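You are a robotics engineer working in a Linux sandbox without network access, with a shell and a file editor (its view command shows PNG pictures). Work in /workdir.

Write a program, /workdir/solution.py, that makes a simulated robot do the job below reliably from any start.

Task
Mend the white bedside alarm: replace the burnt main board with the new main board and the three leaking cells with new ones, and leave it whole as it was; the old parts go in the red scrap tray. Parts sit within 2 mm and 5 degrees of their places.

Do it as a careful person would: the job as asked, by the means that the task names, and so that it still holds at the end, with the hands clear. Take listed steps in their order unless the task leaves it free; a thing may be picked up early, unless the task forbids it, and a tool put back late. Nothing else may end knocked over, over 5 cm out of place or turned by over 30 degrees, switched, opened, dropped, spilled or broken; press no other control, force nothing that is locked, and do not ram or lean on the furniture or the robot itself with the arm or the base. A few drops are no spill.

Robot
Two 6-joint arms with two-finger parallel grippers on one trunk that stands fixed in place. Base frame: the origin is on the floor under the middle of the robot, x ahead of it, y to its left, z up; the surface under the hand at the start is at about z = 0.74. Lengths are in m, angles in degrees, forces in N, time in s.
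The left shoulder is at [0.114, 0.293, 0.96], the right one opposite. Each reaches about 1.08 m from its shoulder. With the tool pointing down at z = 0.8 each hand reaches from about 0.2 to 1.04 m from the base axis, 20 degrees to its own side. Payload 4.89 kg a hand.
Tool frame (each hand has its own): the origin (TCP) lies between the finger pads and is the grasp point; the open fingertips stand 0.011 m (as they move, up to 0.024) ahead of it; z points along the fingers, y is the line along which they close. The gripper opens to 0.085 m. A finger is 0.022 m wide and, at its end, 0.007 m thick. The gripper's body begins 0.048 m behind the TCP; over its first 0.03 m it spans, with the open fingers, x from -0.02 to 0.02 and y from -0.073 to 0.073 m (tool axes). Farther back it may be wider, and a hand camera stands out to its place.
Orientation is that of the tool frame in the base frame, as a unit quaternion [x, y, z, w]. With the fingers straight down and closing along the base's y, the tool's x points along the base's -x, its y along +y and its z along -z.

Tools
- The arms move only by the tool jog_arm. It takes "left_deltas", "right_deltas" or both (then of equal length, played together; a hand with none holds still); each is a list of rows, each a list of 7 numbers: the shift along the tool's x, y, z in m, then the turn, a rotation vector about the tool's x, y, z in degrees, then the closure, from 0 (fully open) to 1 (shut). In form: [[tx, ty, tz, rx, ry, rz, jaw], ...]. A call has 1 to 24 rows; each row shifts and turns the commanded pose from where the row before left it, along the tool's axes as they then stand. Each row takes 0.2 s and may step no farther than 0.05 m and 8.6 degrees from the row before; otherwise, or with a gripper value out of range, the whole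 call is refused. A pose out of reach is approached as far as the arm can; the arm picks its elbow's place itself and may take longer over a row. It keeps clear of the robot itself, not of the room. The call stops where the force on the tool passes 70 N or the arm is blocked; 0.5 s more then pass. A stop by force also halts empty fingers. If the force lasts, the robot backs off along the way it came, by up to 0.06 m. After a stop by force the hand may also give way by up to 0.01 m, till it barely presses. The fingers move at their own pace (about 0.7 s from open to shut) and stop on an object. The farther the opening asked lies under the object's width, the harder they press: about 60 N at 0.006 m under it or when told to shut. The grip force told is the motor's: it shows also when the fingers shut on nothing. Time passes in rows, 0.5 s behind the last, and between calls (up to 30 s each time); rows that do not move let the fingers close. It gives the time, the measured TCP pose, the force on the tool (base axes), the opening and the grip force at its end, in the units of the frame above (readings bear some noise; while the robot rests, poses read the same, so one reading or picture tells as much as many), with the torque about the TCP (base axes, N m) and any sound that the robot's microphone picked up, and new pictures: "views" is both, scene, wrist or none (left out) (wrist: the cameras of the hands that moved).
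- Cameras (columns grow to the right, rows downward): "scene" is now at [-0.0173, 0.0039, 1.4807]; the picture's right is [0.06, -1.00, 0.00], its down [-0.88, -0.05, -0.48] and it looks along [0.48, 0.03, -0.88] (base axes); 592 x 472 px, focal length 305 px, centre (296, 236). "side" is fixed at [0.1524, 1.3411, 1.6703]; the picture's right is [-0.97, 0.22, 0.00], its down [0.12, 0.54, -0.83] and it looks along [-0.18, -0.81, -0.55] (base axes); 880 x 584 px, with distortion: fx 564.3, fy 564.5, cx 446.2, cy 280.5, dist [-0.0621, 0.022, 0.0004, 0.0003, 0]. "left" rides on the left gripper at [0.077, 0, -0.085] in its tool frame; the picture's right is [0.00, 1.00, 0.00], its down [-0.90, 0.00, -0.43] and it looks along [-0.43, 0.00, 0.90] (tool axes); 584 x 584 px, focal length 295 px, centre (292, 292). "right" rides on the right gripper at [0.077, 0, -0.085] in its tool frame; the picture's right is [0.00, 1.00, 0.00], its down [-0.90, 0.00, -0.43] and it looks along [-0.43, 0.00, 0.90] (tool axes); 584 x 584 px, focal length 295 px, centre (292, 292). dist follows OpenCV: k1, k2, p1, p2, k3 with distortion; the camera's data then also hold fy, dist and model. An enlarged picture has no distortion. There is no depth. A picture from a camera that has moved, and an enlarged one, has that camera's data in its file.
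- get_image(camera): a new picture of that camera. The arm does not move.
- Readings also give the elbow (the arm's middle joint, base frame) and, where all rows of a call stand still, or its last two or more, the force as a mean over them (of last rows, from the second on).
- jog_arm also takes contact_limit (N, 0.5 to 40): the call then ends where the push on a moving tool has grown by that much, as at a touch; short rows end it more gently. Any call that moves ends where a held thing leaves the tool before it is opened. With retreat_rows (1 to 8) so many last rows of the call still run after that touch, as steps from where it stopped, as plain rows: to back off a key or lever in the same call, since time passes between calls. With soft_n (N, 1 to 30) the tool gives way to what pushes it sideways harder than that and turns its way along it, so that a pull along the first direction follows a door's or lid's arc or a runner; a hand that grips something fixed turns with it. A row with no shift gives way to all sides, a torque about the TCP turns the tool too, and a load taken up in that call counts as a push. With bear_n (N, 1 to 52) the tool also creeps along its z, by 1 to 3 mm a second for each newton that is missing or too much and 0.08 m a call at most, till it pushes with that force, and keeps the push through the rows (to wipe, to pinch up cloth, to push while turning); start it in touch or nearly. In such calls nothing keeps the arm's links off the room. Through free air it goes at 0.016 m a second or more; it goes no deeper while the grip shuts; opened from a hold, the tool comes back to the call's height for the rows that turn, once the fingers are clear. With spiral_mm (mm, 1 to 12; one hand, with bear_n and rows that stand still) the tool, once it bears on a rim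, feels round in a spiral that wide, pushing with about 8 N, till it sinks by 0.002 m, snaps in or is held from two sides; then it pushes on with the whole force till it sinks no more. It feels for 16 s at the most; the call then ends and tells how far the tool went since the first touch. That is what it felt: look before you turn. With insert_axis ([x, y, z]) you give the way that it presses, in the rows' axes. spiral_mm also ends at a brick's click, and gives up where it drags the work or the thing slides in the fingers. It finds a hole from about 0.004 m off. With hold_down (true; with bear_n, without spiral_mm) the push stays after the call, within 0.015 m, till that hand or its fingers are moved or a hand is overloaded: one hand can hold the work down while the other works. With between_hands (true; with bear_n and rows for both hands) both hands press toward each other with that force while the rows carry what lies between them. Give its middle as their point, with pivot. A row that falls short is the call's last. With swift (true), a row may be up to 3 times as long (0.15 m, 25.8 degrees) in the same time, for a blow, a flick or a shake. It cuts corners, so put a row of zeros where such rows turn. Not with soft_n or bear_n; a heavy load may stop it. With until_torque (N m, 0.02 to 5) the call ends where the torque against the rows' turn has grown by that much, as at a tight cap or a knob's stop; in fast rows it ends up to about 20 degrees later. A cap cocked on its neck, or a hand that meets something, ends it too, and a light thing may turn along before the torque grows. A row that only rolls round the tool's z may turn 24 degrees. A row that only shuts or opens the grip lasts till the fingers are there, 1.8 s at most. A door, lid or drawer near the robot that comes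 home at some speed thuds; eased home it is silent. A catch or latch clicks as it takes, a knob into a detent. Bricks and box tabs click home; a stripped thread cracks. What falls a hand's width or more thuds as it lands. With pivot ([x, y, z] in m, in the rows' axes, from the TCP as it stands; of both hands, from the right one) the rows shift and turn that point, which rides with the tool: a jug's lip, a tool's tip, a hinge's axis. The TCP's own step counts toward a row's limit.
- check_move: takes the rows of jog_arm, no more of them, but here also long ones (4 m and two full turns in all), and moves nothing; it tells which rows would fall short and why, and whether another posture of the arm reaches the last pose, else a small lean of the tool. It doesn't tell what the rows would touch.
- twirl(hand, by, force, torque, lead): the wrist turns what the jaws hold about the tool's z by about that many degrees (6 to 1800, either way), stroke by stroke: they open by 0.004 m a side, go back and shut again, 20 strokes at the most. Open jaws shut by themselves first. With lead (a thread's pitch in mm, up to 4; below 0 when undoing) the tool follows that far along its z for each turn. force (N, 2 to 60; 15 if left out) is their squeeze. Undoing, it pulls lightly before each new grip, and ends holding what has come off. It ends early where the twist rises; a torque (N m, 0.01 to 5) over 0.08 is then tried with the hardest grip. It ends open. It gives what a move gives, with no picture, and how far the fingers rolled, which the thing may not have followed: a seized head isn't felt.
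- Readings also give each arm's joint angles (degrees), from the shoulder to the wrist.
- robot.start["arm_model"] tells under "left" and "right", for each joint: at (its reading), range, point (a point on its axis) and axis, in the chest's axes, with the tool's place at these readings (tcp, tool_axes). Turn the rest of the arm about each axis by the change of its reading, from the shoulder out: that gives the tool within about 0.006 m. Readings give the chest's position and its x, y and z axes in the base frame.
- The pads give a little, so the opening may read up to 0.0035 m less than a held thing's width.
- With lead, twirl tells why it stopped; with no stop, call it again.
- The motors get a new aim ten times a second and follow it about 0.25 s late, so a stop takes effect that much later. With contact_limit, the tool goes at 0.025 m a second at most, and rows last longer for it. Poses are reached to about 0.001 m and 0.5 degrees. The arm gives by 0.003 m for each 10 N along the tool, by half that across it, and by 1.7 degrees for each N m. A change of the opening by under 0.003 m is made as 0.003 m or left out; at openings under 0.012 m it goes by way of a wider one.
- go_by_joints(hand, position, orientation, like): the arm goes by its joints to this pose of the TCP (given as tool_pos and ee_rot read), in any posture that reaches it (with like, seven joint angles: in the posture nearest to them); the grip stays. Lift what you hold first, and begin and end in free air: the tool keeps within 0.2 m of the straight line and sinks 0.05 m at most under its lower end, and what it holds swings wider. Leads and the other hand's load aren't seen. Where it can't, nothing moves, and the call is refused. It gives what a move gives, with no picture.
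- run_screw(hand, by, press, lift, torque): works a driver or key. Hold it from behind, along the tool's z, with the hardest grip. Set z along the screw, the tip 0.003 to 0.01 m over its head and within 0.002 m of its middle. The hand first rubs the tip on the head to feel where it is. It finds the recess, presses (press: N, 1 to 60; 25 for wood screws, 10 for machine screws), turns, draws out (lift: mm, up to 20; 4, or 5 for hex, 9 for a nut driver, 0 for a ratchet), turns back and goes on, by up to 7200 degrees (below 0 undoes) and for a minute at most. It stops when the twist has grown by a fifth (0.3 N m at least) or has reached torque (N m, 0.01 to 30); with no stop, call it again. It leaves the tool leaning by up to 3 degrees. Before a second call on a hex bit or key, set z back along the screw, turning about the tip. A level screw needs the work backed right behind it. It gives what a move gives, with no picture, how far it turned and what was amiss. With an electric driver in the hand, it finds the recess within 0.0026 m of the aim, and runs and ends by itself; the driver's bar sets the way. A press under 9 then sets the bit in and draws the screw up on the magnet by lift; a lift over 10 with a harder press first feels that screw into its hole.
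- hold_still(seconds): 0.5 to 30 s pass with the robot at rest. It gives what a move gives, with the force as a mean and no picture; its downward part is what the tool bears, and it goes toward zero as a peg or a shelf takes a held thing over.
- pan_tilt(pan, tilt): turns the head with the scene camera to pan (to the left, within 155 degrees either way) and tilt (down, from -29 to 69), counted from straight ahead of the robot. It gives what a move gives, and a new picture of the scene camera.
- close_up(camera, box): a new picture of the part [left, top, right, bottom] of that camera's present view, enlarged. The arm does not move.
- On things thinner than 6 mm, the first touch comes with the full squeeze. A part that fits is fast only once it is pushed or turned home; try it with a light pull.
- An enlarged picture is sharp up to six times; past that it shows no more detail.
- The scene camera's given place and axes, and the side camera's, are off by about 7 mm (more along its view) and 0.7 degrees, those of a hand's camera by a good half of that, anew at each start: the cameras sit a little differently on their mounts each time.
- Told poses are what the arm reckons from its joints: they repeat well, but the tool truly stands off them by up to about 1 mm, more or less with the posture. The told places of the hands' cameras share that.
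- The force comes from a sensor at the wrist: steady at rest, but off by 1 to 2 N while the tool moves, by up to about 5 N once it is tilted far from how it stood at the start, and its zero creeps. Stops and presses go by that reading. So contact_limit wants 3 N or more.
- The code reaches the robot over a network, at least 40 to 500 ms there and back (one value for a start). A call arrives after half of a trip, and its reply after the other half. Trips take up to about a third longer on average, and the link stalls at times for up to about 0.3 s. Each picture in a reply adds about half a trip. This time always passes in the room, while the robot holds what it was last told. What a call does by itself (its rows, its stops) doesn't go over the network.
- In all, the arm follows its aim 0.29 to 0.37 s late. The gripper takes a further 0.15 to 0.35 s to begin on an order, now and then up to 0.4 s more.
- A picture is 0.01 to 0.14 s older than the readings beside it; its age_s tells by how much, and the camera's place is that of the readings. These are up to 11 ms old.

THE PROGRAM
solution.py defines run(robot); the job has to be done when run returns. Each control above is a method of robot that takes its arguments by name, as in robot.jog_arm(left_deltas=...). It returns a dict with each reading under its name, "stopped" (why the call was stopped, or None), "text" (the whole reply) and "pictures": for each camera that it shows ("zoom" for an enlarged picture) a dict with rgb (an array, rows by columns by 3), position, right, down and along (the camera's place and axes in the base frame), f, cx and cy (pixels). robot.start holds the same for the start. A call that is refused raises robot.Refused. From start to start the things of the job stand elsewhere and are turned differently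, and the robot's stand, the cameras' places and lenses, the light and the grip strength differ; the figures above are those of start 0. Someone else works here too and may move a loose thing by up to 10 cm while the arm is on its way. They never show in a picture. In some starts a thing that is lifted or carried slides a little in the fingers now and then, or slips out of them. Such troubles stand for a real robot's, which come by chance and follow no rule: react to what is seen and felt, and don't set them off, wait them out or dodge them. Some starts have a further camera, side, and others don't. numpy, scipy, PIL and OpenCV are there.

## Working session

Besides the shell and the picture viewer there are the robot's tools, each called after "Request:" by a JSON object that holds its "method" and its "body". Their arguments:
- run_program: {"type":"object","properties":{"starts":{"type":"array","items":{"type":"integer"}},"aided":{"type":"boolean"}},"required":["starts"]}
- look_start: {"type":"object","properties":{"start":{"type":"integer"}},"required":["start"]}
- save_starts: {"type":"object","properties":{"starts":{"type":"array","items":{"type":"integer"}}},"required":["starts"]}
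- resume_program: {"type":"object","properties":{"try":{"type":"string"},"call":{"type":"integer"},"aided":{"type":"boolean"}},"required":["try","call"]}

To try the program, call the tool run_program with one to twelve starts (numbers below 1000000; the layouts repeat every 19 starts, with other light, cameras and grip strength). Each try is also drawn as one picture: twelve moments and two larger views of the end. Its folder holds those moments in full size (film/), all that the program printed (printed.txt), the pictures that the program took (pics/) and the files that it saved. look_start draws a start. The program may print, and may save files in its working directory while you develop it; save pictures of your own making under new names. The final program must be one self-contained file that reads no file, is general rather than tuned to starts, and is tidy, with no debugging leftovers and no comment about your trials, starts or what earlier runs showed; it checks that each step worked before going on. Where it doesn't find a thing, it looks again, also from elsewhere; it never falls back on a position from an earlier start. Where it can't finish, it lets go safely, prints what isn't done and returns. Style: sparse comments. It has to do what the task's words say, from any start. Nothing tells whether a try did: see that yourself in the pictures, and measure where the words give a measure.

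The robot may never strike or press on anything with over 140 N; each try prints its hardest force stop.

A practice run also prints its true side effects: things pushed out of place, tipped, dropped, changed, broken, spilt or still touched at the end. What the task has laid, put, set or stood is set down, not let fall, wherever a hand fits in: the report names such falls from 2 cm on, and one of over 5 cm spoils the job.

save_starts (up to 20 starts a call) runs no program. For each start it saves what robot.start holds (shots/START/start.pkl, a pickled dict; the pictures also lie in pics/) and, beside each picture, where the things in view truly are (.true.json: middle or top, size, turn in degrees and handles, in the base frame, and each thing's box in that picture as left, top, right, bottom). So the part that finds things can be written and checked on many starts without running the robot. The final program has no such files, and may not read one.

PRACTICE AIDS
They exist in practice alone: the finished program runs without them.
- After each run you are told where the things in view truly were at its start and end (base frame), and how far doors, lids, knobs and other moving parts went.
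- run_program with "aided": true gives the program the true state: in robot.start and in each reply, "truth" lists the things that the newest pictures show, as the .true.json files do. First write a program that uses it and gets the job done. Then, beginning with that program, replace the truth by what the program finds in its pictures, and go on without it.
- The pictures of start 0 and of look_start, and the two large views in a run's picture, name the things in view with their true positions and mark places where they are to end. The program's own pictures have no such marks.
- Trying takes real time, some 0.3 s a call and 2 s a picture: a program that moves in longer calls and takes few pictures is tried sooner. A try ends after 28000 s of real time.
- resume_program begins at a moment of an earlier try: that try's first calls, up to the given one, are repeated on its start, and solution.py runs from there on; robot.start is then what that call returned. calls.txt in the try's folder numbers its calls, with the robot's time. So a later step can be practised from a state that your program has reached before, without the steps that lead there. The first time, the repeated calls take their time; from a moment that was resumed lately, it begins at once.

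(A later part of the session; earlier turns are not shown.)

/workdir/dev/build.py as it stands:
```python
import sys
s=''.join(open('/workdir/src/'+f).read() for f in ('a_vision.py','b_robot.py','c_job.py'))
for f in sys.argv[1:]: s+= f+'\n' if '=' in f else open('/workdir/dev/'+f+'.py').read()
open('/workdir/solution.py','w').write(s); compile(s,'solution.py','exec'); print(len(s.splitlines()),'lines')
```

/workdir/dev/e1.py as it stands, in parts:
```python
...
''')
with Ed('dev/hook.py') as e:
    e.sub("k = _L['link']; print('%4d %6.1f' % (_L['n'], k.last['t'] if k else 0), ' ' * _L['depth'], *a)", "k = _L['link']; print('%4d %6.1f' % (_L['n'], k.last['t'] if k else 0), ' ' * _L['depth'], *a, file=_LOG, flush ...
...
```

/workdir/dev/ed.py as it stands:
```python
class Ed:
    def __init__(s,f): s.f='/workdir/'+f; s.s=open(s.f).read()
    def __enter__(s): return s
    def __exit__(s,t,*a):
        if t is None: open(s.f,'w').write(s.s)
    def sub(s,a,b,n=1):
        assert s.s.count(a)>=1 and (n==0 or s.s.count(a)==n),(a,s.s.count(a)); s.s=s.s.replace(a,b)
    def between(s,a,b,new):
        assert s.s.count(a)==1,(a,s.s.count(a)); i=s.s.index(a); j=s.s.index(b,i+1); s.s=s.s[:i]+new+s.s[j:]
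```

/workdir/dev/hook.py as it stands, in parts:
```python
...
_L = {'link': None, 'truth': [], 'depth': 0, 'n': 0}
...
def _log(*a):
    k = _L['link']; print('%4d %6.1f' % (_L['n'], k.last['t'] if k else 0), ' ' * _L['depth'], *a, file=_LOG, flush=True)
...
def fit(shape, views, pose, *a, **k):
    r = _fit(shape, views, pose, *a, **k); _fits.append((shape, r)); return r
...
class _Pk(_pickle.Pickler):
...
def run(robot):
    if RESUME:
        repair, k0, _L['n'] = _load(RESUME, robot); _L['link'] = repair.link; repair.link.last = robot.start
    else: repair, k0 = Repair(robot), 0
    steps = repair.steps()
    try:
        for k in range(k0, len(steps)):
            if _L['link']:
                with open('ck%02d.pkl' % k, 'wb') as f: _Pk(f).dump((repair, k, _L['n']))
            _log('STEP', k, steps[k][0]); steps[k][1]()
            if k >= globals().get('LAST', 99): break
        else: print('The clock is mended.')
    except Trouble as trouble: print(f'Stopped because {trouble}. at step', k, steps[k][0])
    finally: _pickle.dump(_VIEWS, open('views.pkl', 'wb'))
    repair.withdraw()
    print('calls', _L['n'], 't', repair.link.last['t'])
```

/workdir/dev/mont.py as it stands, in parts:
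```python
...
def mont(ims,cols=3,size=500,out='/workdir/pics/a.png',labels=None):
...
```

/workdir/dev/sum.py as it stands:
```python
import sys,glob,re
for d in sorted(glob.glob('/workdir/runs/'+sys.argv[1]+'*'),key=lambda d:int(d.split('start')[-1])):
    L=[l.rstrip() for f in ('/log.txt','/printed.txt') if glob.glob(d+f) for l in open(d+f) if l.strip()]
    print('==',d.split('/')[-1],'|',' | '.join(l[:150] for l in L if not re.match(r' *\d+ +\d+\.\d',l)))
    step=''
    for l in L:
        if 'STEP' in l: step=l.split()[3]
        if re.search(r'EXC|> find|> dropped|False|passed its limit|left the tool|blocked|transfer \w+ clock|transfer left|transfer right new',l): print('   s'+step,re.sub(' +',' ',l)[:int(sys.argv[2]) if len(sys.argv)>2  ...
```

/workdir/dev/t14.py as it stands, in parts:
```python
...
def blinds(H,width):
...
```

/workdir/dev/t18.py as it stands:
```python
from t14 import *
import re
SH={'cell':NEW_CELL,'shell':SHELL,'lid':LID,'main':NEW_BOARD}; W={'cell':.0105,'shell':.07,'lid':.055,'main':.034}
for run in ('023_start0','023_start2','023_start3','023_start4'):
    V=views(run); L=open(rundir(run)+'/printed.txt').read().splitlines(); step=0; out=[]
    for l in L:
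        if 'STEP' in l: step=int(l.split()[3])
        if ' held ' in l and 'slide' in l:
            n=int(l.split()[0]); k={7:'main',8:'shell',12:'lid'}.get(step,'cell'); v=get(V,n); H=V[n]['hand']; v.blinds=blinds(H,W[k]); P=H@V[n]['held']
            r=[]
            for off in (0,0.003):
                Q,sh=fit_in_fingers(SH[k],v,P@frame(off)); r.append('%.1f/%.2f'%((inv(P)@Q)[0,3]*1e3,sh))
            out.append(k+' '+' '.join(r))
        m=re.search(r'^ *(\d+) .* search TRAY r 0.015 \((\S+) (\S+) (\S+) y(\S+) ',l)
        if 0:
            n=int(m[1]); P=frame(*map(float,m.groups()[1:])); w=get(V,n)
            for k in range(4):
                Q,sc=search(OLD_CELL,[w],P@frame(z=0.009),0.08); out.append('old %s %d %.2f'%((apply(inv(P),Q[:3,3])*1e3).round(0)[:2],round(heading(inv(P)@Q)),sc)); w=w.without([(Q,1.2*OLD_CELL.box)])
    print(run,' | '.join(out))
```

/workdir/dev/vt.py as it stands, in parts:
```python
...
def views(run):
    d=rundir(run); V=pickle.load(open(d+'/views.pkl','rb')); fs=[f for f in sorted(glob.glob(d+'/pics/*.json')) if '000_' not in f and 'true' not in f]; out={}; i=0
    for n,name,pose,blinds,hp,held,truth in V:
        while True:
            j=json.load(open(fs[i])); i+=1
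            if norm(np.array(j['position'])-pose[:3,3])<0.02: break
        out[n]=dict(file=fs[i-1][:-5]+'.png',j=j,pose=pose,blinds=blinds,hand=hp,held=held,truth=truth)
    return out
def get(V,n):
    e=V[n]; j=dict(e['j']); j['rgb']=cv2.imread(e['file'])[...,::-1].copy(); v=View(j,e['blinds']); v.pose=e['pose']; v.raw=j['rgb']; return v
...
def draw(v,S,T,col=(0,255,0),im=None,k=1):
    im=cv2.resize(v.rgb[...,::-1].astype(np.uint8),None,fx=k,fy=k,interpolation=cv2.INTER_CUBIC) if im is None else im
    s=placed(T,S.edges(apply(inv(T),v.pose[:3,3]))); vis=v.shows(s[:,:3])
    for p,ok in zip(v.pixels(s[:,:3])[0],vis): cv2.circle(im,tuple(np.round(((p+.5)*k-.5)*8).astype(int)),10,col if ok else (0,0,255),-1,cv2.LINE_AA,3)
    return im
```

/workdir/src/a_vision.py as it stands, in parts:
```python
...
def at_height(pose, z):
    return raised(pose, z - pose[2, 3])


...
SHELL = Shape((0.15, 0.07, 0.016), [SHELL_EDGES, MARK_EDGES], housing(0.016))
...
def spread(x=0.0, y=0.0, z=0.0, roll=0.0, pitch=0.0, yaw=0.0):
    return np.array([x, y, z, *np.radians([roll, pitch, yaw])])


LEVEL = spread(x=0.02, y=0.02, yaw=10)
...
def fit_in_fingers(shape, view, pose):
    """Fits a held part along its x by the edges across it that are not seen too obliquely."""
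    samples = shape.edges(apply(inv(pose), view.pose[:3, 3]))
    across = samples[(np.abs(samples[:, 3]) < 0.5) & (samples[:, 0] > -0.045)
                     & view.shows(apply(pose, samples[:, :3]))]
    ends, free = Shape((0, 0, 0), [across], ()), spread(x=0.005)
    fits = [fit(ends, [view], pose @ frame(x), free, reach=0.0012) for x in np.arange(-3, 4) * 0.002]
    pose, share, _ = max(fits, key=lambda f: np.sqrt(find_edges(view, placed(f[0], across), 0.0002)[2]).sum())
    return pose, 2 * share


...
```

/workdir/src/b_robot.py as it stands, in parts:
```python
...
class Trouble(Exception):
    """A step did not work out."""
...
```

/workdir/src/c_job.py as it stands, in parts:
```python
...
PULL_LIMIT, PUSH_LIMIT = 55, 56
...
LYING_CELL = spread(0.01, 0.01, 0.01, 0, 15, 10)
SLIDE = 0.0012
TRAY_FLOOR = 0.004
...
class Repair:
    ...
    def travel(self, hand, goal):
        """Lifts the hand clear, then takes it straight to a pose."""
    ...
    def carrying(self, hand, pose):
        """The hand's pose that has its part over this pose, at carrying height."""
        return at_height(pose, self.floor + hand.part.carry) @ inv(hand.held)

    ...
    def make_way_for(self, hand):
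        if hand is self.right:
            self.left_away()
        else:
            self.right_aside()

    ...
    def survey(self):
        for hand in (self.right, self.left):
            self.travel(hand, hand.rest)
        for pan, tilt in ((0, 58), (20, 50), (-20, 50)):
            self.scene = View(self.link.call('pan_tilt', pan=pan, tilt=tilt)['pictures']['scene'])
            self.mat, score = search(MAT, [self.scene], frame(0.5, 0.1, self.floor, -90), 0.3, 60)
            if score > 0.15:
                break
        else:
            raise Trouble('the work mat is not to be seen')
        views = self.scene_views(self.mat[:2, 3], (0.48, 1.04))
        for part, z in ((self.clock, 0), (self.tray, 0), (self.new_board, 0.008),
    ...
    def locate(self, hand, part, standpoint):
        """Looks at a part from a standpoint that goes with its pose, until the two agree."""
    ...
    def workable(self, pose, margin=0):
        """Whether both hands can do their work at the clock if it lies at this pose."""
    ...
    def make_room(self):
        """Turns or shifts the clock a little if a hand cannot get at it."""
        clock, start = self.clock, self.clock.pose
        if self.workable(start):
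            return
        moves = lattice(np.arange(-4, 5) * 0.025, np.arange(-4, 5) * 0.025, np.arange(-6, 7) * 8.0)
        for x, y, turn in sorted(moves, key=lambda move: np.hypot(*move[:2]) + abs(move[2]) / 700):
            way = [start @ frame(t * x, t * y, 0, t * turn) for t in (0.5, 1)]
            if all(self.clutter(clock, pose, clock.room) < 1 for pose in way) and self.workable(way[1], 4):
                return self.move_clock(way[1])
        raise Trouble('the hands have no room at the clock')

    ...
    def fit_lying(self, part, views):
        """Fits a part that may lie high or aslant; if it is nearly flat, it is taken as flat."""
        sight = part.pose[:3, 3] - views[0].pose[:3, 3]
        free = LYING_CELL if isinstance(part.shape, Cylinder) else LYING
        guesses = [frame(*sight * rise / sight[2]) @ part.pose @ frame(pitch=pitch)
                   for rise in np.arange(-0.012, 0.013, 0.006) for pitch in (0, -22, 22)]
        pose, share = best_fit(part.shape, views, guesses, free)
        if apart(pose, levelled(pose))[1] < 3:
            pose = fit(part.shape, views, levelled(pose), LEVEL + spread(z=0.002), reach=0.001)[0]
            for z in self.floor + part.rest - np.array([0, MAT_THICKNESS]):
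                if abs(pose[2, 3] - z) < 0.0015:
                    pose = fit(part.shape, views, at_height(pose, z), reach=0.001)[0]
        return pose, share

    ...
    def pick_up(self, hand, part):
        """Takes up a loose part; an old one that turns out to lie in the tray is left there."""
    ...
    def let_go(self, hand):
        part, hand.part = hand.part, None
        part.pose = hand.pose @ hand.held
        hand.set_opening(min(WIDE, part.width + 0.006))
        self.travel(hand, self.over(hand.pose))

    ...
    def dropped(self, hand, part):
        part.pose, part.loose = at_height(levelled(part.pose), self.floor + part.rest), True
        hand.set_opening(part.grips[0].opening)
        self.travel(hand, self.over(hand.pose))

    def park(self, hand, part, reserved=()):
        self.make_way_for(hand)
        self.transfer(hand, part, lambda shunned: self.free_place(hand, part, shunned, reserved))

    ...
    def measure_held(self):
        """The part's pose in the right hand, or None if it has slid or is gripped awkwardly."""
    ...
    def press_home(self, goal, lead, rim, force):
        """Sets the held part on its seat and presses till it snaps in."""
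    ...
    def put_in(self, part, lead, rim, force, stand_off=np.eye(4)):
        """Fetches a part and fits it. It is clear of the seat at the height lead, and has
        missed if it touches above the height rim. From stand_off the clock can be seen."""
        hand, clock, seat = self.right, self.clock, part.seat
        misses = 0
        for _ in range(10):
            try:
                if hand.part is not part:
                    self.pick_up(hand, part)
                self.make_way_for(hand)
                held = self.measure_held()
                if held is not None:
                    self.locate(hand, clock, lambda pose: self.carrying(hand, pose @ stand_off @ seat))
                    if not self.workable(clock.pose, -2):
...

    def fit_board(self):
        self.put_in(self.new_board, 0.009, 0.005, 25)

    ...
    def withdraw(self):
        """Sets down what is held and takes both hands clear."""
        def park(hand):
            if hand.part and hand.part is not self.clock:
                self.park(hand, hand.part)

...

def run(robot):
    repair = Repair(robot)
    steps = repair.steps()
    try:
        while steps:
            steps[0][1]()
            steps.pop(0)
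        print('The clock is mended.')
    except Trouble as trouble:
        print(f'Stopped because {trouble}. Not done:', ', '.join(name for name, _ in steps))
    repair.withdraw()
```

```bash
cd /workdir/dev && sed -i 's/(samples\[:, 0\] > -0.045)/(samples[:, 0] > -0.038)/' ../src/a_vision.py && sed -i 's/^SLIDE = 0.0012/SLIDE = 0.0016/' ../src/c_job.py && python3 t18.py | tr '|' '\n' | grep shell | tr '\n' ' '; sed -n '/STEP 8/,$p' ../runs/023_start4/printed.txt | cut -c1-170 | head -26; grep "calibrate floor" ../runs/023*/printed.txt | cut -c1-170; cat > t12.py <<'E'
from t14 import *
V=views('023_start4'); ims=[]
ns=[n for n in sorted(V) if 225<n<240]; print(ns)
for n in ns[:4]:
    v=get(V,n); H=V[n]['hand']
    if V[n]['held'] is not None: v.blinds=blinds(H,.07); ims.append(draw(v,SHELL,H@V[n]['held']))
    else: ims.append(v.raw[...,::-1])
mont(ims,2,600)
E
python3 t12.py
```

```text
 shell -0.0/1.00 -0.0/1.00   shell 0.2/1.00 0.2/1.00  shell 0.8/1.00 0.8/1.00   shell 0.8/1.00 0.8/1.00   shell 0.1/1.00 0.1/1.00   shell 0.1/1.00 0.1/1.00   shell 1.1/1.00 1.1/1.00   shell 1.4/1.00 1.4/1.00   shell 0.9/1.00 0.9/1.00  225  478.4  STEP 8 fit the back shell
 225  478.4  > put_in back shell 50
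 225  478.4   > pick_up right back shell
 228  482.6      search SHELL r 0.018 (0.4816 0.2591 0.7509 y-102.7 p0.0) 0.81
 228  482.6     = spot right back shell True
 230  485.0     fit SHELL (0.4807 0.2593 0.7516 y-102.7 p0.0) 0.99/0.88 ~ clock back shell [0.481, 0.259, 0.765] -103.0 0
 230  485.0    = measure_loose (0.4810 0.2598 0.7509 y-102.7 p-0.0)
 231  489.5    = lower gap 0.0 side [ 0.7 -0.1] right (0.4817 0.2597 0.7732 y-102.5 p-0.2) F[-0.7, 0.1, -0.4] w0.0850
 232  490.9    = settle off [-0.5 -0.1 -0.2] 0.28
 233  492.5    = squeeze True right (0.4805 0.2597 0.7735 y-102.5 p-0.3) F[-0.9, 0.3, -0.2] w0.0698
 235  494.3   held True slide [-0.4 0.0 -0.0 y0.2] 0.81 grip [0.2 -0.1 0.1 y-0.2] at (0.4803 0.2599 0.7867 y-102.7 p0.2) ~ clock back shell [0.48, 0.259, 0.801] -102.0 0
 237  497.1    search CASE r 0.015 (0.3446 0.0737 0.7509 y-102.6 p0.0) 0.19
 237  497.1    fit CASE (0.3451 0.0734 0.7509 y-103.3 p-0.0) 0.82/0.82 ~ clock front case [0.348, 0.073, 0.759] -103.0 0
 237  497.1   = spot right clock True
 239  499.9   held False slide [1.4 -0.1 0.0 y0.2] 0.84 grip [0.2 -0.1 0.1 y-0.2] at (0.3455 0.0734 0.7868 y-103.6 p-0.2) ~ clock back shell [0.345, 0.072, 0.801] -103.0 
 239  499.9   > transfer right back shell
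 239  499.9    = free_place (0.4619 0.2436 0.7509 y-103.3 p0.0)
 241  507.7     !  stopped in row 11 (right hand): TOUCH
 241  507.7    = lower gap 12.2 side [0.2 0.1] right (0.4621 0.2435 0.7737 y-103.1 p-0.1) F[-1.1, -0.8, 0.5] w0.0698
 244  513.2   > pick_up right back shell
 247  516.1      search SHELL r 0.018 (0.4627 0.2428 0.7509 y-103.3 p0.0) 0.81
 247  516.1     = spot right back shell True
 249  518.4     fit SHELL (0.4616 0.2429 0.7518 y-103.2 p-0.0) 1.00/0.77 ~ clock back shell [0.462, 0.243, 0.765] -103.0 0
 249  518.4    = measure_loose (0.4617 0.2435 0.7509 y-103.2 p-0.0)
 250  522.9    = lower gap 0.0 side [0.1 0.4] right (0.4618 0.2439 0.7746 y-103.2 p0.0) F[-0.9, 0.1, -0.4] w0.0846
 251  524.3    = settle off [0.2 0.5 0.1] 0.17
../runs/023_start0/printed.txt:  22   49.8   = calibrate floor 0.7505 bias 0.0000 mount [-1.84  2.68  6.06] [ 0.2   0.34 -0.03] clock (0.3909 0.1731 0.7505 y-78.7 p-0.0)
../runs/023_start0/printed.txt:  39   83.6   = calibrate floor 0.7505 bias -0.0003 mount [-3.91 -2.43 -0.19] [-0.05 -0.34 -0.24] clock (0.3913 0.1724 0.7505 y-78.6 p-0.0)
../runs/023_start2/printed.txt:  22   56.3   = calibrate floor 0.7509 bias 0.0000 mount [-3.98  1.19  4.54] [-0.03  0.12  0.29] clock (0.3803 0.1450 0.7509 y-57.1 p-0.0)
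../runs/023_start2/printed.txt:  40   96.3   = calibrate floor 0.7509 bias 0.0004 mount [ 1.9  -0.57 -1.2 ] [-0.38 -0.01 -0.14] clock (0.3810 0.1451 0.7509 y-56.9 p-0.0)
../runs/023_start3/printed.txt:  22   58.2   = calibrate floor 0.7506 bias 0.0000 mount [-4.05  1.54  0.93] [ 0.24 -0.4   0.31] clock (0.4499 0.0748 0.7506 y-128.5 p-0.0)
../runs/023_start3/printed.txt:  39   98.2   = calibrate floor 0.7506 bias -0.0000 mount [-1.4  -5.99  4.31] [-0.    0.23 -0.09] clock (0.4506 0.0744 0.7506 y-128.1 p-0.0
../runs/023_start4/printed.txt:  22   49.4   = calibrate floor 0.7509 bias 0.0000 mount [0.45 1.05 4.67] [-0.02 -0.12  0.  ] clock (0.3437 0.0766 0.7509 y-78.8 p-0.0)
../runs/023_start4/printed.txt:  39   82.6   = calibrate floor 0.7509 bias 0.0004 mount [-1.89 -1.99 -4.07] [-0.1   0.22  0.3 ] clock (0.3439 0.0766 0.7509 y-78.7 p-0.0)
[228, 230, 235, 237, 239]
```

View /workdir/pics/a.png

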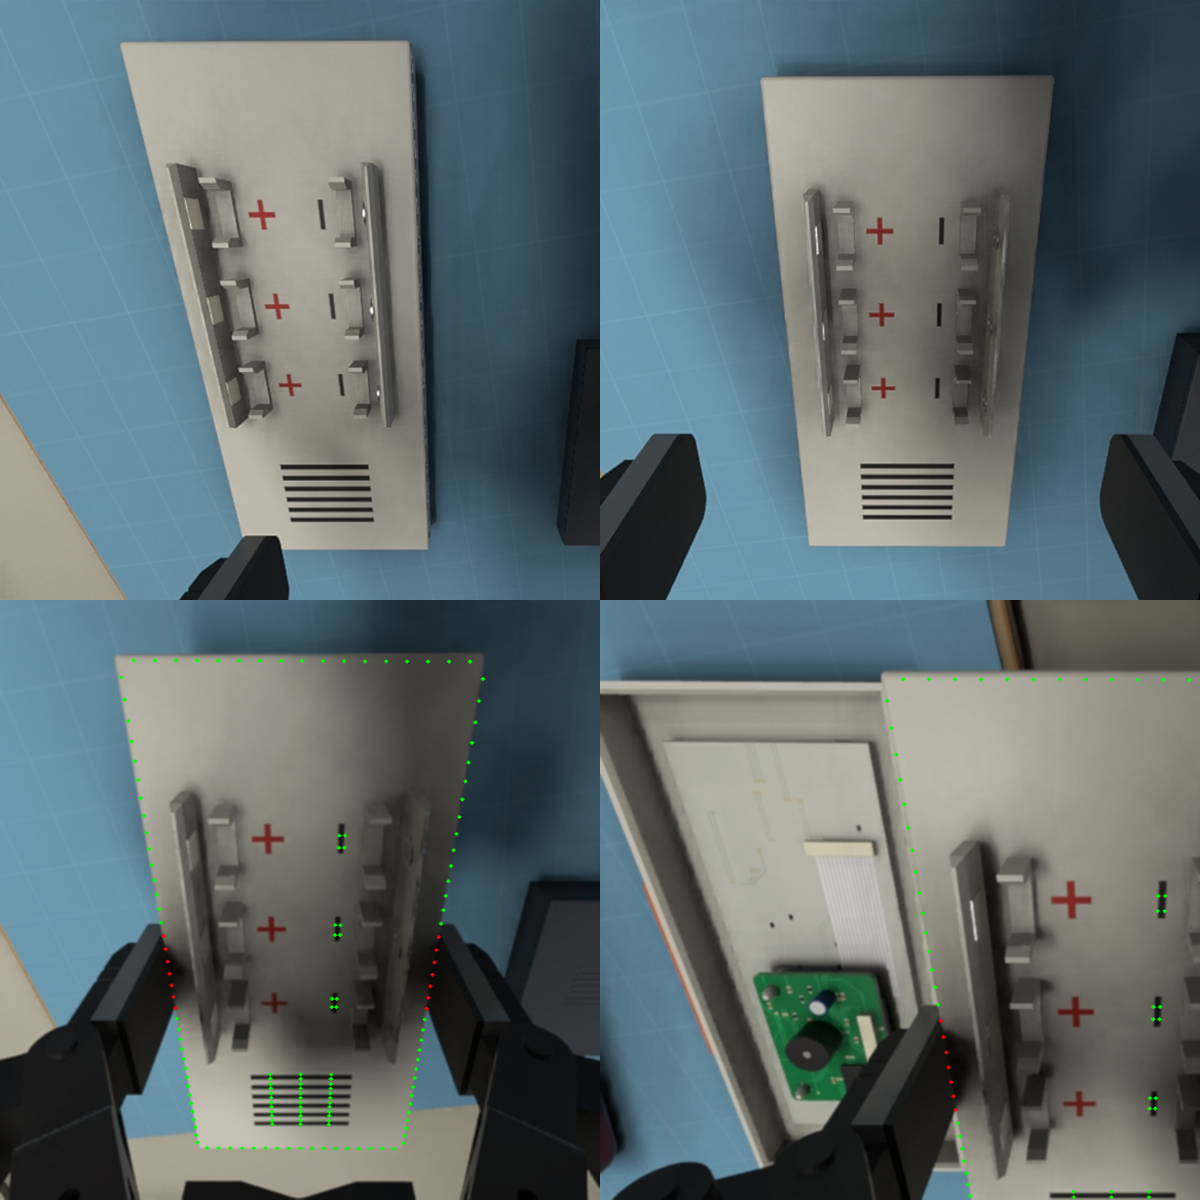

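```bash
cd /workdir/dev && cat > e2.py <<'E'
from ed import Ed
with Ed('src/c_job.py') as e:
    e.sub("pose = fit(part.shape, views, at_height(pose, z), reach=0.001)[0]", "pose = fit(part.shape, views, at_height(pose, z), LEVEL + spread(z=0.0002), reach=0.0015)[0]")
    e.sub("        raise Trouble('the hands have no room at the clock')", "        if not self.workable(start, -2):\n            raise Trouble('the hands have no room at the clock')")
    e.between("        misses = 0\n", "    def fit_board", '''        misses, self.link.heard = 0, ''
        for _ in range(10):
            if part.fitted:
                return
            try:
                if hand.part is not part:
                    self.pick_up(hand, part)
                self.make_way_for(hand)
                held = self.measure_held()
                if held is not None:
                    self.locate(hand, clock, lambda pose: self.carrying(hand, pose @ stand_off @ seat))
                    if not self.workable(clock.pose, -2):
                        self.make_room()
                        continue
                    self.travel(hand, self.carrying(hand, clock.pose @ seat))
                    held = self.measure_held()
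                if held is not None:
                    goal = clock.pose @ seat @ inv(held)
                    part.fitted = self.press_home(goal, lead, rim, min(PUSH_LIMIT, force + 6 * misses))
                    misses += not part.fitted
                if part.fitted:
                    self.let_go(hand)
                elif held is None or misses % 2 == 0:
                    self.park(hand, part)
            except Slipped as slip:
                self.dropped(slip.hand, slip.part)
                if 'snap' in self.link.heard:
                    part.fitted, part.loose = True, False
        if not part.fitted:
            raise Trouble(f'the {part.name} does not go in')

''')
    e.sub('''        for hand in (self.right, self.left):
            self.travel(hand, hand.rest)
''','''        self.scene_mount = np.eye(4)
        for hand in (self.right, self.left):
            self.travel(hand, hand.rest)
''')
    e.s = e.s[:e.s.index("def run(robot):")] + '''def run(robot):
    repair = Repair(robot)
    steps, setbacks = repair.steps(), 0
    while steps and setbacks < 3:
        name, step = steps[0]
        try:
            step()
            steps.pop(0)
        except Trouble as trouble:
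            print(f'Could not {name}: {trouble}.')
            setbacks += 1
            repair.withdraw()
    repair.withdraw()
    print('Not done: ' + ', '.join(name for name, _ in steps) if steps else 'The clock is mended.')
'''
with Ed('dev/hook.py') as e:
    e.between("    try:\n        for k in range(k0", "    print('calls'", '''    k, setbacks = k0, 0
    try:
        while k < len(steps) and setbacks < 3 and k <= globals().get('LAST', 99):
            if _L['link'] and not setbacks:
                with open('ck%02d.pkl' % k, 'wb') as f: _Pk(f).dump((repair, k, _L['n']))
            try: _log('STEP', k, steps[k][0]); steps[k][1](); k += 1
            except Trouble as trouble:
                print(f'Could not {steps[k][0]}: {trouble}.'); setbacks += 1; repair.withdraw()
    finally: _pickle.dump(_VIEWS, open('views.pkl', 'wb'))
    repair.withdraw(); print('mended' if k == len(steps) else 'NOT DONE')
''')
E
python3 e2.py && cd .. && python3 dev/build.py hook
```

```text
1542 lines
```

Request:
{"method": "run_program", "body": {"starts": [7,8,12,15,17], "aided": true}}

```text
start 7: the program ran to its end; ended at 2533 s after 1165 calls; force stops 0; side effects: none; picture: runs/025_start7/film.png
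truly, at the start (base frame, m): clock front case middle [0.463, 0.172, 0.759], turned -72.0 degrees; new main board middle [0.34, -0.017, 0.764], turned -90.0 degrees; clock back shell middle [0.462, 0.171, 0.775], turned -72.0 degrees; new cell middle [0.245, -0.086, 0.745], turned 1.0 degrees; new cell middle [0.25, -0.037, 0.754], turned 102.0 degrees; new cell middle [0.268, -0.254, 0.745], turned -174.0 degrees; battery bay lid middle [0.466, 0.158, 0.785], turned -72.0 degrees; red scrap tray top [0.496, -0.037, 0.755], turned -86.0 degrees; scrap tray middle [0.496, -0.037, 0.764], turned -86.0 degrees; teal t-shirt middle [0.594, 0.637, 0.776], its own corners (two of the hem, then the upper outer ends) [[0.539, 0.592, 0.741], [0.576, 0.708, 0.741], [0.517, 0.637, 0.744], [0.618, 0.557, 0.741]], the middle of its top edge [0.553, 0.557, 0.762], 14% lying open; project board middle [0.415, 0.123, 0.75], turned -90.0 degrees; leaflet middle [0.791, 0.172, 0.873], turned -100.0 degrees; banana plug middle [0.454, 0.748, 0.746], turned 180.0 degrees; banana plug middle [0.416, 0.748, 0.746], turned 180.0 degrees
truly, at the end (base frame, m): clock front case middle [0.467, 0.182, 0.759], turned -70.0 degrees; new main board middle [0.458, 0.202, 0.767], turned -70.0 degrees; clock back shell middle [0.465, 0.182, 0.775], turned -70.0 degrees; new cell middle [0.364, -0.086, 0.756], turned 0.0 degrees; new cell middle [0.47, 0.168, 0.784], turned -71.0 degrees; new cell middle [0.478, 0.146, 0.784], turned -70.0 degrees; battery bay lid middle [0.328, 0.316, 0.758], turned -72.0 degrees; burnt main board middle [0.502, -0.081, 0.76], turned 4.0 degrees; leaking cell middle [0.496, -0.034, 0.76], turned 95.0 degrees; leaking cell middle [0.493, -0.005, 0.76],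 turned 95.0 degrees; leaking cell middle [0.487, 0.034, 0.76], turned -86.0 degrees; red scrap tray top [0.497, -0.037, 0.755], turned -86.0 degrees; banana plug middle [0.416, -0.502, 0.746], turned 0.0 degrees; banana plug middle [0.454, -0.502, 0.746], turned 0.0 degrees; banana plug middle [0.374, -0.502, 0.746], turned 0.0 degrees; banana plug middle [0.336, -0.502, 0.746], turned 0.0 degrees
Could not fit new cell 3: the new cell 3 does not go in.
Could not fit new cell 3: the new cell 3 does not go in.
Could not fit new cell 3: the new cell 3 does not go in.
NOT DONE
calls 1165 t 2533.1

start 8: the program ran to its end; ended at 730 s after 339 calls; force stops 0; side effects: none; picture: runs/025_start8/film.png
truly, at the start (base frame, m): clock front case middle [0.414, 0.115, 0.759], turned -67.0 degrees; new main board middle [0.39, -0.067, 0.764], turned -90.0 degrees; clock back shell middle [0.412, 0.114, 0.775], turned -67.0 degrees; new cell middle [0.525, 0.053, 0.756], turned -104.0 degrees; new cell middle [0.529, -0.018, 0.756], turned -97.0 degrees; new cell middle [0.365, -0.291, 0.745], turned -80.0 degrees; battery bay lid middle [0.418, 0.101, 0.785], turned -67.0 degrees; red scrap tray top [0.54, -0.132, 0.755], turned -90.0 degrees; scrap tray middle [0.54, -0.132, 0.764], turned -90.0 degrees; teal t-shirt middle [0.644, 0.587, 0.776], its own corners (two of the hem, then the upper outer ends) [[0.589, 0.542, 0.741], [0.626, 0.658, 0.741], [0.567, 0.587, 0.744], [0.668, 0.507, 0.741]], the middle of its top edge [0.603, 0.507, 0.762], 14% lying open; leaflet middle [0.796, -0.017, 0.873], turned -106.0 degrees; project board middle [0.465, 0.073, 0.75], turned -90.0 degrees; banana plug middle [0.504, 0.698, 0.746], turned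 180.0 degrees; banana plug middle [0.466, 0.698, 0.746], turned 180.0 degrees; banana plug middle [0.424, 0.698, 0.746], turned 180.0 degrees
truly, at the end (base frame, m): clock front case middle [0.413, 0.118, 0.759], turned -83.0 degrees; new main board middle [0.432, -0.189, 0.756], turned -89.0 degrees; clock back shell middle [0.531, 0.195, 0.765], turned -83.0 degrees; new cell middle [0.525, 0.053, 0.756], turned -104.0 degrees; new cell middle [0.529, -0.018, 0.756], turned -97.0 degrees; new cell middle [0.365, -0.291, 0.745], turned -80.0 degrees; battery bay lid middle [0.474, 0.335, 0.758], turned -89.0 degrees; burnt main board middle [0.54, -0.177, 0.76], turned -1.0 degrees; leaking cell middle [0.54, -0.127, 0.76], turned 91.0 degrees; leaking cell middle [0.54, -0.1, 0.76], turned 90.0 degrees; leaking cell middle [0.54, -0.078, 0.76], turned 90.0 degrees; red scrap tray top [0.54, -0.132, 0.755], turned -90.0 degrees; banana plug middle [0.424, -0.552, 0.746], turned 0.0 degrees; banana plug middle [0.386, -0.552, 0.746], turned 0.0 degrees; banana plug middle [0.466, -0.552, 0.746], turned 0.0 degrees; banana plug middle [0.424, 0.698, 0.746], turned 180.0 degrees
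Could not fit the new board: the new board cannot be gripped.
Could not fit the new board: the new board cannot be gripped.
Could not fit the new board: the new board cannot be gripped.
NOT DONE
calls 339 t 729.5

start 12: the program ran to its end; ended at 1033 s after 463 calls; force stops 0; side effects: none; picture: runs/025_start12/film.png
truly, at the start (base frame, m): clock front case middle [0.387, 0.168, 0.759], turned -134.0 degrees; new main board middle [0.344, -0.054, 0.764], turned -91.0 degrees; clock back shell middle [0.386, 0.169, 0.775], turned -134.0 degrees; new cell middle [0.268, -0.058, 0.756], turned -54.0 degrees; new cell middle [0.248, -0.226, 0.753], turned 87.0 degrees; new cell middle [0.315, -0.243, 0.753], turned 16.0 degrees; battery bay lid middle [0.376, 0.159, 0.785], turned -134.0 degrees; red scrap tray top [0.496, -0.045, 0.755], turned 139.0 degrees; scrap tray middle [0.496, -0.045, 0.764], turned 139.0 degrees; teal t-shirt middle [0.594, 0.587, 0.776], its own corners (two of the hem, then the upper outer ends) [[0.539, 0.542, 0.741], [0.576, 0.658, 0.741], [0.517, 0.587, 0.744], [0.618, 0.507, 0.741]], the middle of its top edge [0.553, 0.507, 0.762], 14% lying open; project board middle [0.422, 0.084, 0.75], turned -91.0 degrees; leaflet middle [0.745, 0.201, 0.873], turned -89.0 degrees; banana plug middle [0.454, 0.698, 0.746], turned 180.0 degrees; banana plug middle [0.416, 0.698, 0.746], turned 180.0 degrees; banana plug middle [0.374, 0.698, 0.746], turned 180.0 degrees; banana plug middle [0.336, 0.698, 0.746], turned -180.0 degrees
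truly, at the end (base frame, m): clock front case middle [0.395, 0.168, 0.759], turned -139.0 degrees; new main board middle [0.41, 0.184, 0.767], turned -139.0 degrees; clock back shell middle [0.394, 0.169, 0.775], turned -138.0 degrees; new cell middle [0.383, 0.16, 0.785], turned -139.0 degrees; new cell middle [0.24, -0.225, 0.751], turned 87.0 degrees; new cell middle [0.365, 0.144, 0.784], turned -138.0 degrees; battery bay lid middle [0.334, 0.035, 0.758], turned -91.0 degrees; burnt main board middle [0.463, -0.015, 0.76], turned -131.0 degrees; leaking cell middle [0.5, -0.049, 0.76], turned -40.0 degrees; leaking cell middle [0.529, -0.072, 0.76], turned 140.0 degrees; leaking cell middle [0.536, -0.081, 0.76], turned -41.0 degrees; red scrap tray top [0.496, -0.045, 0.755], turned 139.0 degrees; banana plug middle [0.416, -0.552, 0.746], turned 0.0 degrees; banana plug middle [0.454, -0.552, 0.746], turned 0.0 degrees; banana plug middle [0.374, -0.552, 0.746], turned 0.0 degrees; teal t-shirt middle [0.594, 0.587, 0.776], its own corners (two of the hem, then the upper outer ends) [[0.539, 0.542, 0.741], [0.576, 0.658, 0.741], [0.517, 0.587, 0.744], [0.618, 0.507, 0.741]], the middle of its top edge [0.553, 0.507, 0.762], 14% lying open
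Could not fit new cell 3: the new cell 3 cannot be made out.
Could not fit new cell 3: the right hand fell short.
Could not fit new cell 3: the right hand fell short.
NOT DONE
calls 463 t 1032.8

start 15: the program ran to its end; ended at 91 s after 30 calls; force stops 0; side effects: none; picture: runs/025_start15/film.png
truly, at the start (base frame, m): clock front case middle [0.656, 0.208, 0.759], turned -105.0 degrees; new main board middle [0.49, -0.017, 0.764], turned -90.0 degrees; clock back shell middle [0.654, 0.209, 0.775], turned -105.0 degrees; new cell middle [0.543, 0.009, 0.756], turned 35.0 degrees; new cell middle [0.433, 0.029, 0.756], turned -57.0 degrees; new cell middle [0.571, -0.245, 0.745], turned 138.0 degrees; battery bay lid middle [0.65, 0.195, 0.785], turned -105.0 degrees; red scrap tray top [0.64, -0.082, 0.755], turned -90.0 degrees; scrap tray middle [0.64, -0.082, 0.764], turned -90.0 degrees; project board middle [0.565, 0.123, 0.75], turned -90.0 degrees; folded grey t-shirt middle [0.814, -0.441, 0.769], turned -89.0 degrees; leaflet middle [0.898, 0.193, 0.873], turned -78.0 degrees; teal t-shirt middle [0.744, 0.637, 0.776], its own corners (two of the hem, then the upper outer ends) [[0.689, 0.592, 0.741], [0.726, 0.708, 0.741], [0.667, 0.637, 0.744], [0.768, 0.557, 0.741]], the middle of its top edge [0.703, 0.557, 0.762], 14% lying open
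truly, at the end (base frame, m): clock front case middle [0.656, 0.208, 0.759], turned -105.0 degrees; new main board middle [0.49, -0.017, 0.764], turned -90.0 degrees; clock back shell middle [0.654, 0.209, 0.775], turned -105.0 degrees; new cell middle [0.543, 0.009, 0.756], turned 35.0 degrees; new cell middle [0.433, 0.029, 0.756], turned -57.0 degrees; new cell middle [0.571, -0.245, 0.745], turned 138.0 degrees; battery bay lid middle [0.65, 0.195, 0.785], turned -105.0 degrees; red scrap tray top [0.64, -0.082, 0.755], turned -90.0 degrees; jack plug middle [0.406, -0.503, 0.746], turned 0.0 degrees; jack plug middle [0.444, -0.503, 0.746], turned 0.0 degrees; banana plug middle [0.486, -0.502, 0.746], turned 0.0 degrees; banana plug middle [0.524, -0.502, 0.746], turned 0.0 degrees; banana plug middle [0.566, -0.502, 0.746], turned 0.0 degrees; patch lead middle [0.425, -0.613, 0.742]; banana plug middle [0.406, 0.748, 0.746], turned -180.0 degrees; banana plug middle [0.444, 0.748, 0.746], turned 180.0 degrees
Could not find the parts: the right hand fell short.
Could not find the parts: the right hand fell short.
Could not find the parts: the right hand fell short.
NOT DONE
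calls 30 t 90.6

start 17: the program ran to its end; ended at 705 s after 384 calls; force stops 0; side effects: none; picture: runs/025_start17/film.png
truly, at the start (base frame, m): clock front case middle [0.542, 0.171, 0.759], turned -104.0 degrees; new main board middle [0.39, 0.033, 0.764], turned -90.0 degrees; clock back shell middle [0.54, 0.171, 0.775], turned -104.0 degrees; new cell middle [0.316, -0.019, 0.756], turned -151.0 degrees; new cell middle [0.384, 0.142, 0.756], turned -133.0 degrees; new cell middle [0.41, -0.221, 0.745], turned -113.0 degrees; battery bay lid middle [0.537, 0.158, 0.785], turned -104.0 degrees; red scrap tray top [0.54, -0.032, 0.755], turned -90.0 degrees; scrap tray middle [0.54, -0.032, 0.764], turned -90.0 degrees; teal t-shirt middle [0.644, 0.687, 0.776], its own corners (two of the hem, then the upper outer ends) [[0.589, 0.642, 0.741], [0.626, 0.758, 0.741], [0.567, 0.687, 0.744], [0.668, 0.607, 0.741]], the middle of its top edge [0.603, 0.607, 0.762], 14% lying open; leaflet middle [0.816, 0.059, 0.873], turned -82.0 degrees; project board middle [0.465, 0.173, 0.75], turned -90.0 degrees
truly, at the end (base frame, m): clock front case middle [0.552, 0.172, 0.759], turned -109.0 degrees; new main board middle [0.557, 0.193, 0.767], turned -110.0 degrees; clock back shell middle [0.55, 0.172, 0.775], turned -109.0 degrees; new cell middle [0.554, 0.182, 0.785], turned -109.0 degrees; battery bay lid middle [0.546, 0.159, 0.785], turned -109.0 degrees; burnt main board middle [0.541, -0.076, 0.76], turned 180.0 degrees; leaking cell middle [0.539, -0.025, 0.76], turned -90.0 degrees; leaking cell middle [0.541, 0.003, 0.76], turned -89.0 degrees; leaking cell middle [0.54, 0.024, 0.76], turned -89.0 degrees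; red scrap tray top [0.54, -0.032, 0.755], turned -90.0 degrees; banana plug middle [0.424, -0.452, 0.746], turned 0.0 degrees; banana plug middle [0.386, -0.452, 0.746], turned 0.0 degrees; banana plug middle [0.466, -0.452, 0.746], turned 0.0 degrees; jack plug middle [0.344, -0.453, 0.746], turned 0.0 degrees; banana plug middle [0.504, -0.452, 0.746], turned 0.0 degrees; jack plug middle [0.306, -0.453, 0.746], turned 0.0 degrees
mended
calls 384 t 704.8
```

```bash
cd /workdir; python3 dev/sum.py 025_start17; python3 dev/sum.py 025_start15; tail -32 runs/025_start15/log.txt | head -20 | cut -c1-170; python3 dev/sum.py 025_start8 | head -20;  sed -n '/STEP 7/,$p' runs/025_start8/log.txt | cut -c1-170 | head -30
```

```text
== 025_start17 | mended | calls 384 t 704.8
   s5  127 270.6 ! stopped in row 1 (left hand): the held thing left the tool
   s8  226 466.9 ! stopped in row 5 (right hand): the held thing left the tool
   s8  227 468.1 EXC pick_up the back shell slipped
   s8  227 468.1 > dropped right back shell
   s8  245 493.5 = press_home False off [0.1 0.2 5. ]
   s8  253 503.2 = press_home False off [0.7 0.5 5.4]
== 025_start15 | Could not find the parts: the right hand fell short. | Could not find the parts: the right hand fell short. | Could not find the parts: the right hand fell short. | NOT DONE | calls 30 t 90.6
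   s0  10 28.4 EXC calibrate the right hand fell short
   s0  10 28.4 EXC survey the right hand fell short
   s0  19 55.5 EXC calibrate the right hand fell short
   s0  19 55.5 EXC survey the right hand fell short
   s0  28 83.7 EXC calibrate the right hand fell short
   s0  28 83.7 EXC survey the right hand fell short
   6    7.4   search TRAY r 0.36 (0.6476 -0.0801 0.7510 y-87.9 p0.0) 0.71
   6    7.4   search NEW_BOARD r 0.36 (0.5000 -0.0146 0.7590 y-90.0 p0.0) 0.94
   6    7.4   search NEW_CELL r 0.5 (0.5560 0.0094 0.7540 y-60.0 p0.0) 0.66
   6    7.4   search NEW_CELL r 0.5 (0.4456 0.0318 0.7540 y-150.0 p0.0) 0.60
   6    7.4   search NEW_CELL r 0.5 (0.5720 -0.2354 0.7540 y48.0 p-0.0) 0.47
   6    7.4   > calibrate right
  10   28.4    EXC calibrate the right hand fell short
  10   28.4   EXC survey the right hand fell short
  11   33.8  STEP 0 find the parts
  11   33.8  > survey
  12   35.1   search MAT r 0.3 (0.5800 0.1150 0.7510 y-90.0 p0.0) 0.39
  15   35.1   search CLOSED_CLOCK r 0.36 (0.6669 0.2060 0.7510 y-107.1 p0.0) 0.59
  15   35.1   search TRAY r 0.36 (0.6476 -0.0801 0.7510 y-87.9 p0.0) 0.71
  15   35.1   search NEW_BOARD r 0.36 (0.5000 -0.0146 0.7590 y-90.0 p0.0) 0.94
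  15   35.1   search NEW_CELL r 0.5 (0.5560 0.0094 0.7540 y-60.0 p0.0) 0.65
  15   35.1   search NEW_CELL r 0.5 (0.4456 0.0318 0.7540 y-150.0 p0.0) 0.59
  15   35.1   search NEW_CELL r 0.5 (0.5720 -0.2354 0.7540 y48.0 p-0.0) 0.48
  15   35.1   > calibrate right
  19   55.5    EXC calibrate the right hand fell short
  19   55.5   EXC survey the right hand fell short
== 025_start8 | Could not fit the new board: the new board cannot be gripped. | Could not fit the new board: the new board cannot be gripped. | Could not fit the new board: the new board cannot be gripped. | NOT DONE | calls 339 t 729.5
   s1  40 93.5 > transfer right clock
   s7  192 460.9 held False slide [0.2 -0.0 0.0 y-0.0] 0.81 grip [0.4 -0.1 0.4 y-0.0] at (0.3909 -0.0689 0.7861 y-90.0 p-0.0) ~ new main board [0.391, -0.06
   s7  192 460.9 > transfer right new board
   s7  247 561.3 EXC pick_up the new board cannot be gripped
   s7  247 561.3 EXC put_in the new board cannot be gripped
   s7  293 644.4 EXC pick_up the new board cannot be gripped
   s7  293 644.4 EXC put_in the new board cannot be gripped
   s7  338 725.8 EXC pick_up the new board cannot be gripped
   s7  338 725.8 EXC put_in the new board cannot be gripped
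 178  432.5  STEP 7 fit the new board
 178  432.5  > put_in new board 25
 178  432.5   > pick_up right new board
 179  434.1    = shift 8.0 z0.7763 F[1.0, -2.4, -1.6]
 185  448.9      search NEW_BOARD r 0.018 (0.3905 -0.0675 0.7590 y-91.1 p0.0) 0.43
 185  448.9     = spot right new board True
 187  451.2     fit NEW_BOARD (0.3903 -0.0680 0.7597 y-90.1 p-0.2) 1.00/1.00 ~ new main board [0.39, -0.067, 0.764] -90.0 0
 187  451.2    = measure_loose (0.3903 -0.0680 0.7597 y-90.0 p-0.0)
 188  456.1    = lower gap 0.0 side [0.3 0.7] right (0.3906 -0.0673 0.7803 y-90.0 p-0.2) F[-0.7, 0.6, -0.3] w0.0429
 189  457.6    = settle off [ 0.4 -0.4 -0.5] 0.26
 190  459.2    = squeeze True right (0.3907 -0.0684 0.7804 y-90.0 p-0.3) F[-0.4, 0.2, 0.4] w0.0339
 192  460.9   held False slide [0.2 -0.0 0.0 y-0.0] 0.81 grip [0.4 -0.1 0.4 y-0.0] at (0.3909 -0.0689 0.7861 y-90.0 p-0.0) ~ new main board [0.391, -0.068, 0.791] -90.0 2
 192  460.9   > transfer right new board
 192  460.9    = free_place (0.4304 -0.1382 0.7525 y-88.8 p0.0)
 194  467.6     !  stopped in row 9 (right hand): TOUCH
 194  467.6    = lower gap 22.2 side [-0.4  0.1] right (0.4300 -0.1385 0.7834 y-88.8 p-0.2) F[0.5, 0.5, 0.9] w0.0339
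 195  469.3    = free_place (0.4315 -0.1907 0.7525 y-88.8 p0.0)
 197  475.6     !  stopped in row 11 (right hand): TOUCH
 197  475.6    = lower gap 13.0 side [-0.1  0.7] right (0.4314 -0.1904 0.7742 y-88.9 p-0.3) F[-0.3, 0.0, 0.6] w0.0339
 200  480.9   > pick_up right new board
 203  484.4      search NEW_BOARD r 0.018 (0.4315 -0.1899 0.7525 y-88.8 p0.0) 0.47
 203  484.4     = spot right new board True
 205  486.7     fit NEW_BOARD (0.4322 -0.1899 0.7513 y-88.8 p1.2) 1.00/1.00 ~ new main board [0.432, -0.189, 0.756] -89.0 0
 205  486.7    = measure_loose (0.4321 -0.1900 0.7520 y-88.9 p-0.0)
 206  491.2     !  stopped in row 14 (right hand): TOUCH
 206  491.2    = lower gap 9.2 side [0.3 0.2] right (0.4324 -0.1898 0.7823 y-88.9 p-0.5) F[-0.1, 0.0, 1.3] w0.0429
 210  496.5      search NEW_BOARD r 0.018 (0.4321 -0.1900 0.7520 y-88.9 p0.0) 0.47
 210  496.5     = spot right new board True
 212  498.8     fit NEW_BOARD (0.4322 -0.1898 0.7508 y-88.8 p1.5) 1.00/1.00 ~ new main board [0.432, -0.189, 0.756] -89.0 0
 212  498.8    = measure_loose (0.4321 -0.1901 0.7520 y-88.9 p-0.0)
```

```bash
cd /workdir && python3 dev/sum.py 025_start7 170 | head -16; python3 dev/sum.py 025_start12 170 | head -30
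```

```text
== 025_start7 | Could not fit new cell 3: the new cell 3 does not go in. | Could not fit new cell 3: the new cell 3 does not go in. | Could not fit new cell 3: the new cell 3 does not go in. | NOT DONE | calls 1165 t 2533.1
   s4  103 251.7 = spot right clock False
   s4  103 251.7 > find right clock 0
   s4  106 255.1 = spot right clock False
   s4  106 255.1 > find right clock 1
   s9  251 564.1 = squeeze False right (0.2693 -0.2524 0.7902 y95.3 p0.1) F[0.3, 0.7, -0.1] w0.0000
   s9  265 586.1 = squeeze False right (0.2613 -0.2539 0.8058 y-174.6 p0.1) F[0.4, 0.3, 0.1] w0.0328
   s9  280 615.0 held False None grip [0.0 7.1 -2.6 y-90.0] at (0.2685 -0.2536 0.8003 y95.7 p-0.0) ~ new cell [0.268, -0.254, 0.8] -174.0 0
   s9  280 615.0 > transfer right new cell 1
   s9  302 664.2 held False None grip [-0.1 -7.3 1.9 y-90.2] at (0.3631 -0.1382 0.7999 y-89.8 p0.0) ~ new cell [0.363, -0.138, 0.8] 0.0 0
   s9  302 664.2 > transfer right new cell 1
   s9  314 694.3 = squeeze False right (0.3617 -0.1380 0.7763 y-89.6 p-0.3) F[-5.6, 0.8, 1.4] w0.0137
   s9  327 719.7 held False None grip [0.1 -7.5 2.2 y-89.5] at (0.3627 -0.1382 0.8007 y-89.8 p0.0) ~ new cell [0.363, -0.138, 0.8] 0.0 1
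   s9  327 719.7 > transfer right new cell 1
   s9  350 767.0 held False None grip [-0.0 -7.6 2.3 y-90.2] at (0.3636 -0.1389 0.8007 y-89.7 p-0.0) ~ new cell [0.364, -0.139, 0.801] 0.0 0
   s9  350 767.0 > transfer right new cell 1
== 025_start12 | Could not fit new cell 3: the new cell 3 cannot be made out. | Could not fit new cell 3: the right hand fell short. | Could not fit new cell 3: the right hand fell short. | NOT DONE | calls 463 t 1032.8
   s5  134 313.8 ! ['heard: pop'] stopped in row 9 (left hand): the held thing left the tool
   s7  187 427.6 = press_home False off [ 0.2 -0.7 5.4]
   s9  230 498.1 = spot right new cell 1 False
   s9  230 498.1 > find right new cell 1 0
   s9  242 520.7 = squeeze False right (0.2461 -0.2263 0.7855 y-3.6 p0.2) F[-0.7, 0.4, 0.6] w0.0000
   s9  255 548.2 = squeeze False right (0.2488 -0.2189 0.7757 y86.6 p0.1) F[1.5, -0.5, 2.7] w0.0331
   s9  270 576.8 = squeeze False right (0.2432 -0.2268 0.7922 y-3.3 p-0.2) F[-0.6, 0.8, 0.0] w0.0000
   s9  274 582.0 = spot right new cell 1 False
   s9  274 582.0 > find right new cell 1 0
   s9  278 593.5 = spot right new cell 1 False
   s9  278 593.5 > find right new cell 1 1
   s9  293 632.2 = squeeze False right (0.2455 -0.2188 0.7754 y87.1 p0.2) F[1.6, -0.3, 10.4] w0.0324
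   s9  301 650.8 = spot right new cell 1 False
   s9  301 650.8 > find right new cell 1 0
   s9  305 662.3 = spot right new cell 1 False
   s9  305 662.3 > find right new cell 1 1
   s9  310 677.0 = spot right new cell 1 False
   s9  310 677.0 > find right new cell 1 2
   s9  317 694.1 = spot right new cell 1 False
   s9  317 694.1 > find right new cell 1 3
   s9  331 734.4 ! stopped in row 1 (right hand): the held thing left the tool
   s9  332 735.8 = squeeze False right (0.3230 -0.2430 0.7757 y18.6 p0.0) F[-1.8, 4.1, 7.3] w0.0317
   s9  346 767.5 held False None grip [-6.1 -0.0 0.5 y-0.2] at (0.3169 -0.2524 0.7996 y-71.7 p17.8) ~ new cell [0.317, -0.251, 0.8] 19.0 17
   s9  346 767.5 > transfer right new cell 1
   s11  397 860.0 = spot right new cell 3 False
   s11  397 860.0 > find right new cell 3 0
   s11  400 864.4 = spot right new cell 3 False
   s11  400 864.4 > find right new cell 3 1
   s11  408 884.0 = spot right new cell 3 FalseException ignored on flushing sys.stdout:
BrokenPipeError: [Errno 32] Broken pipe
```

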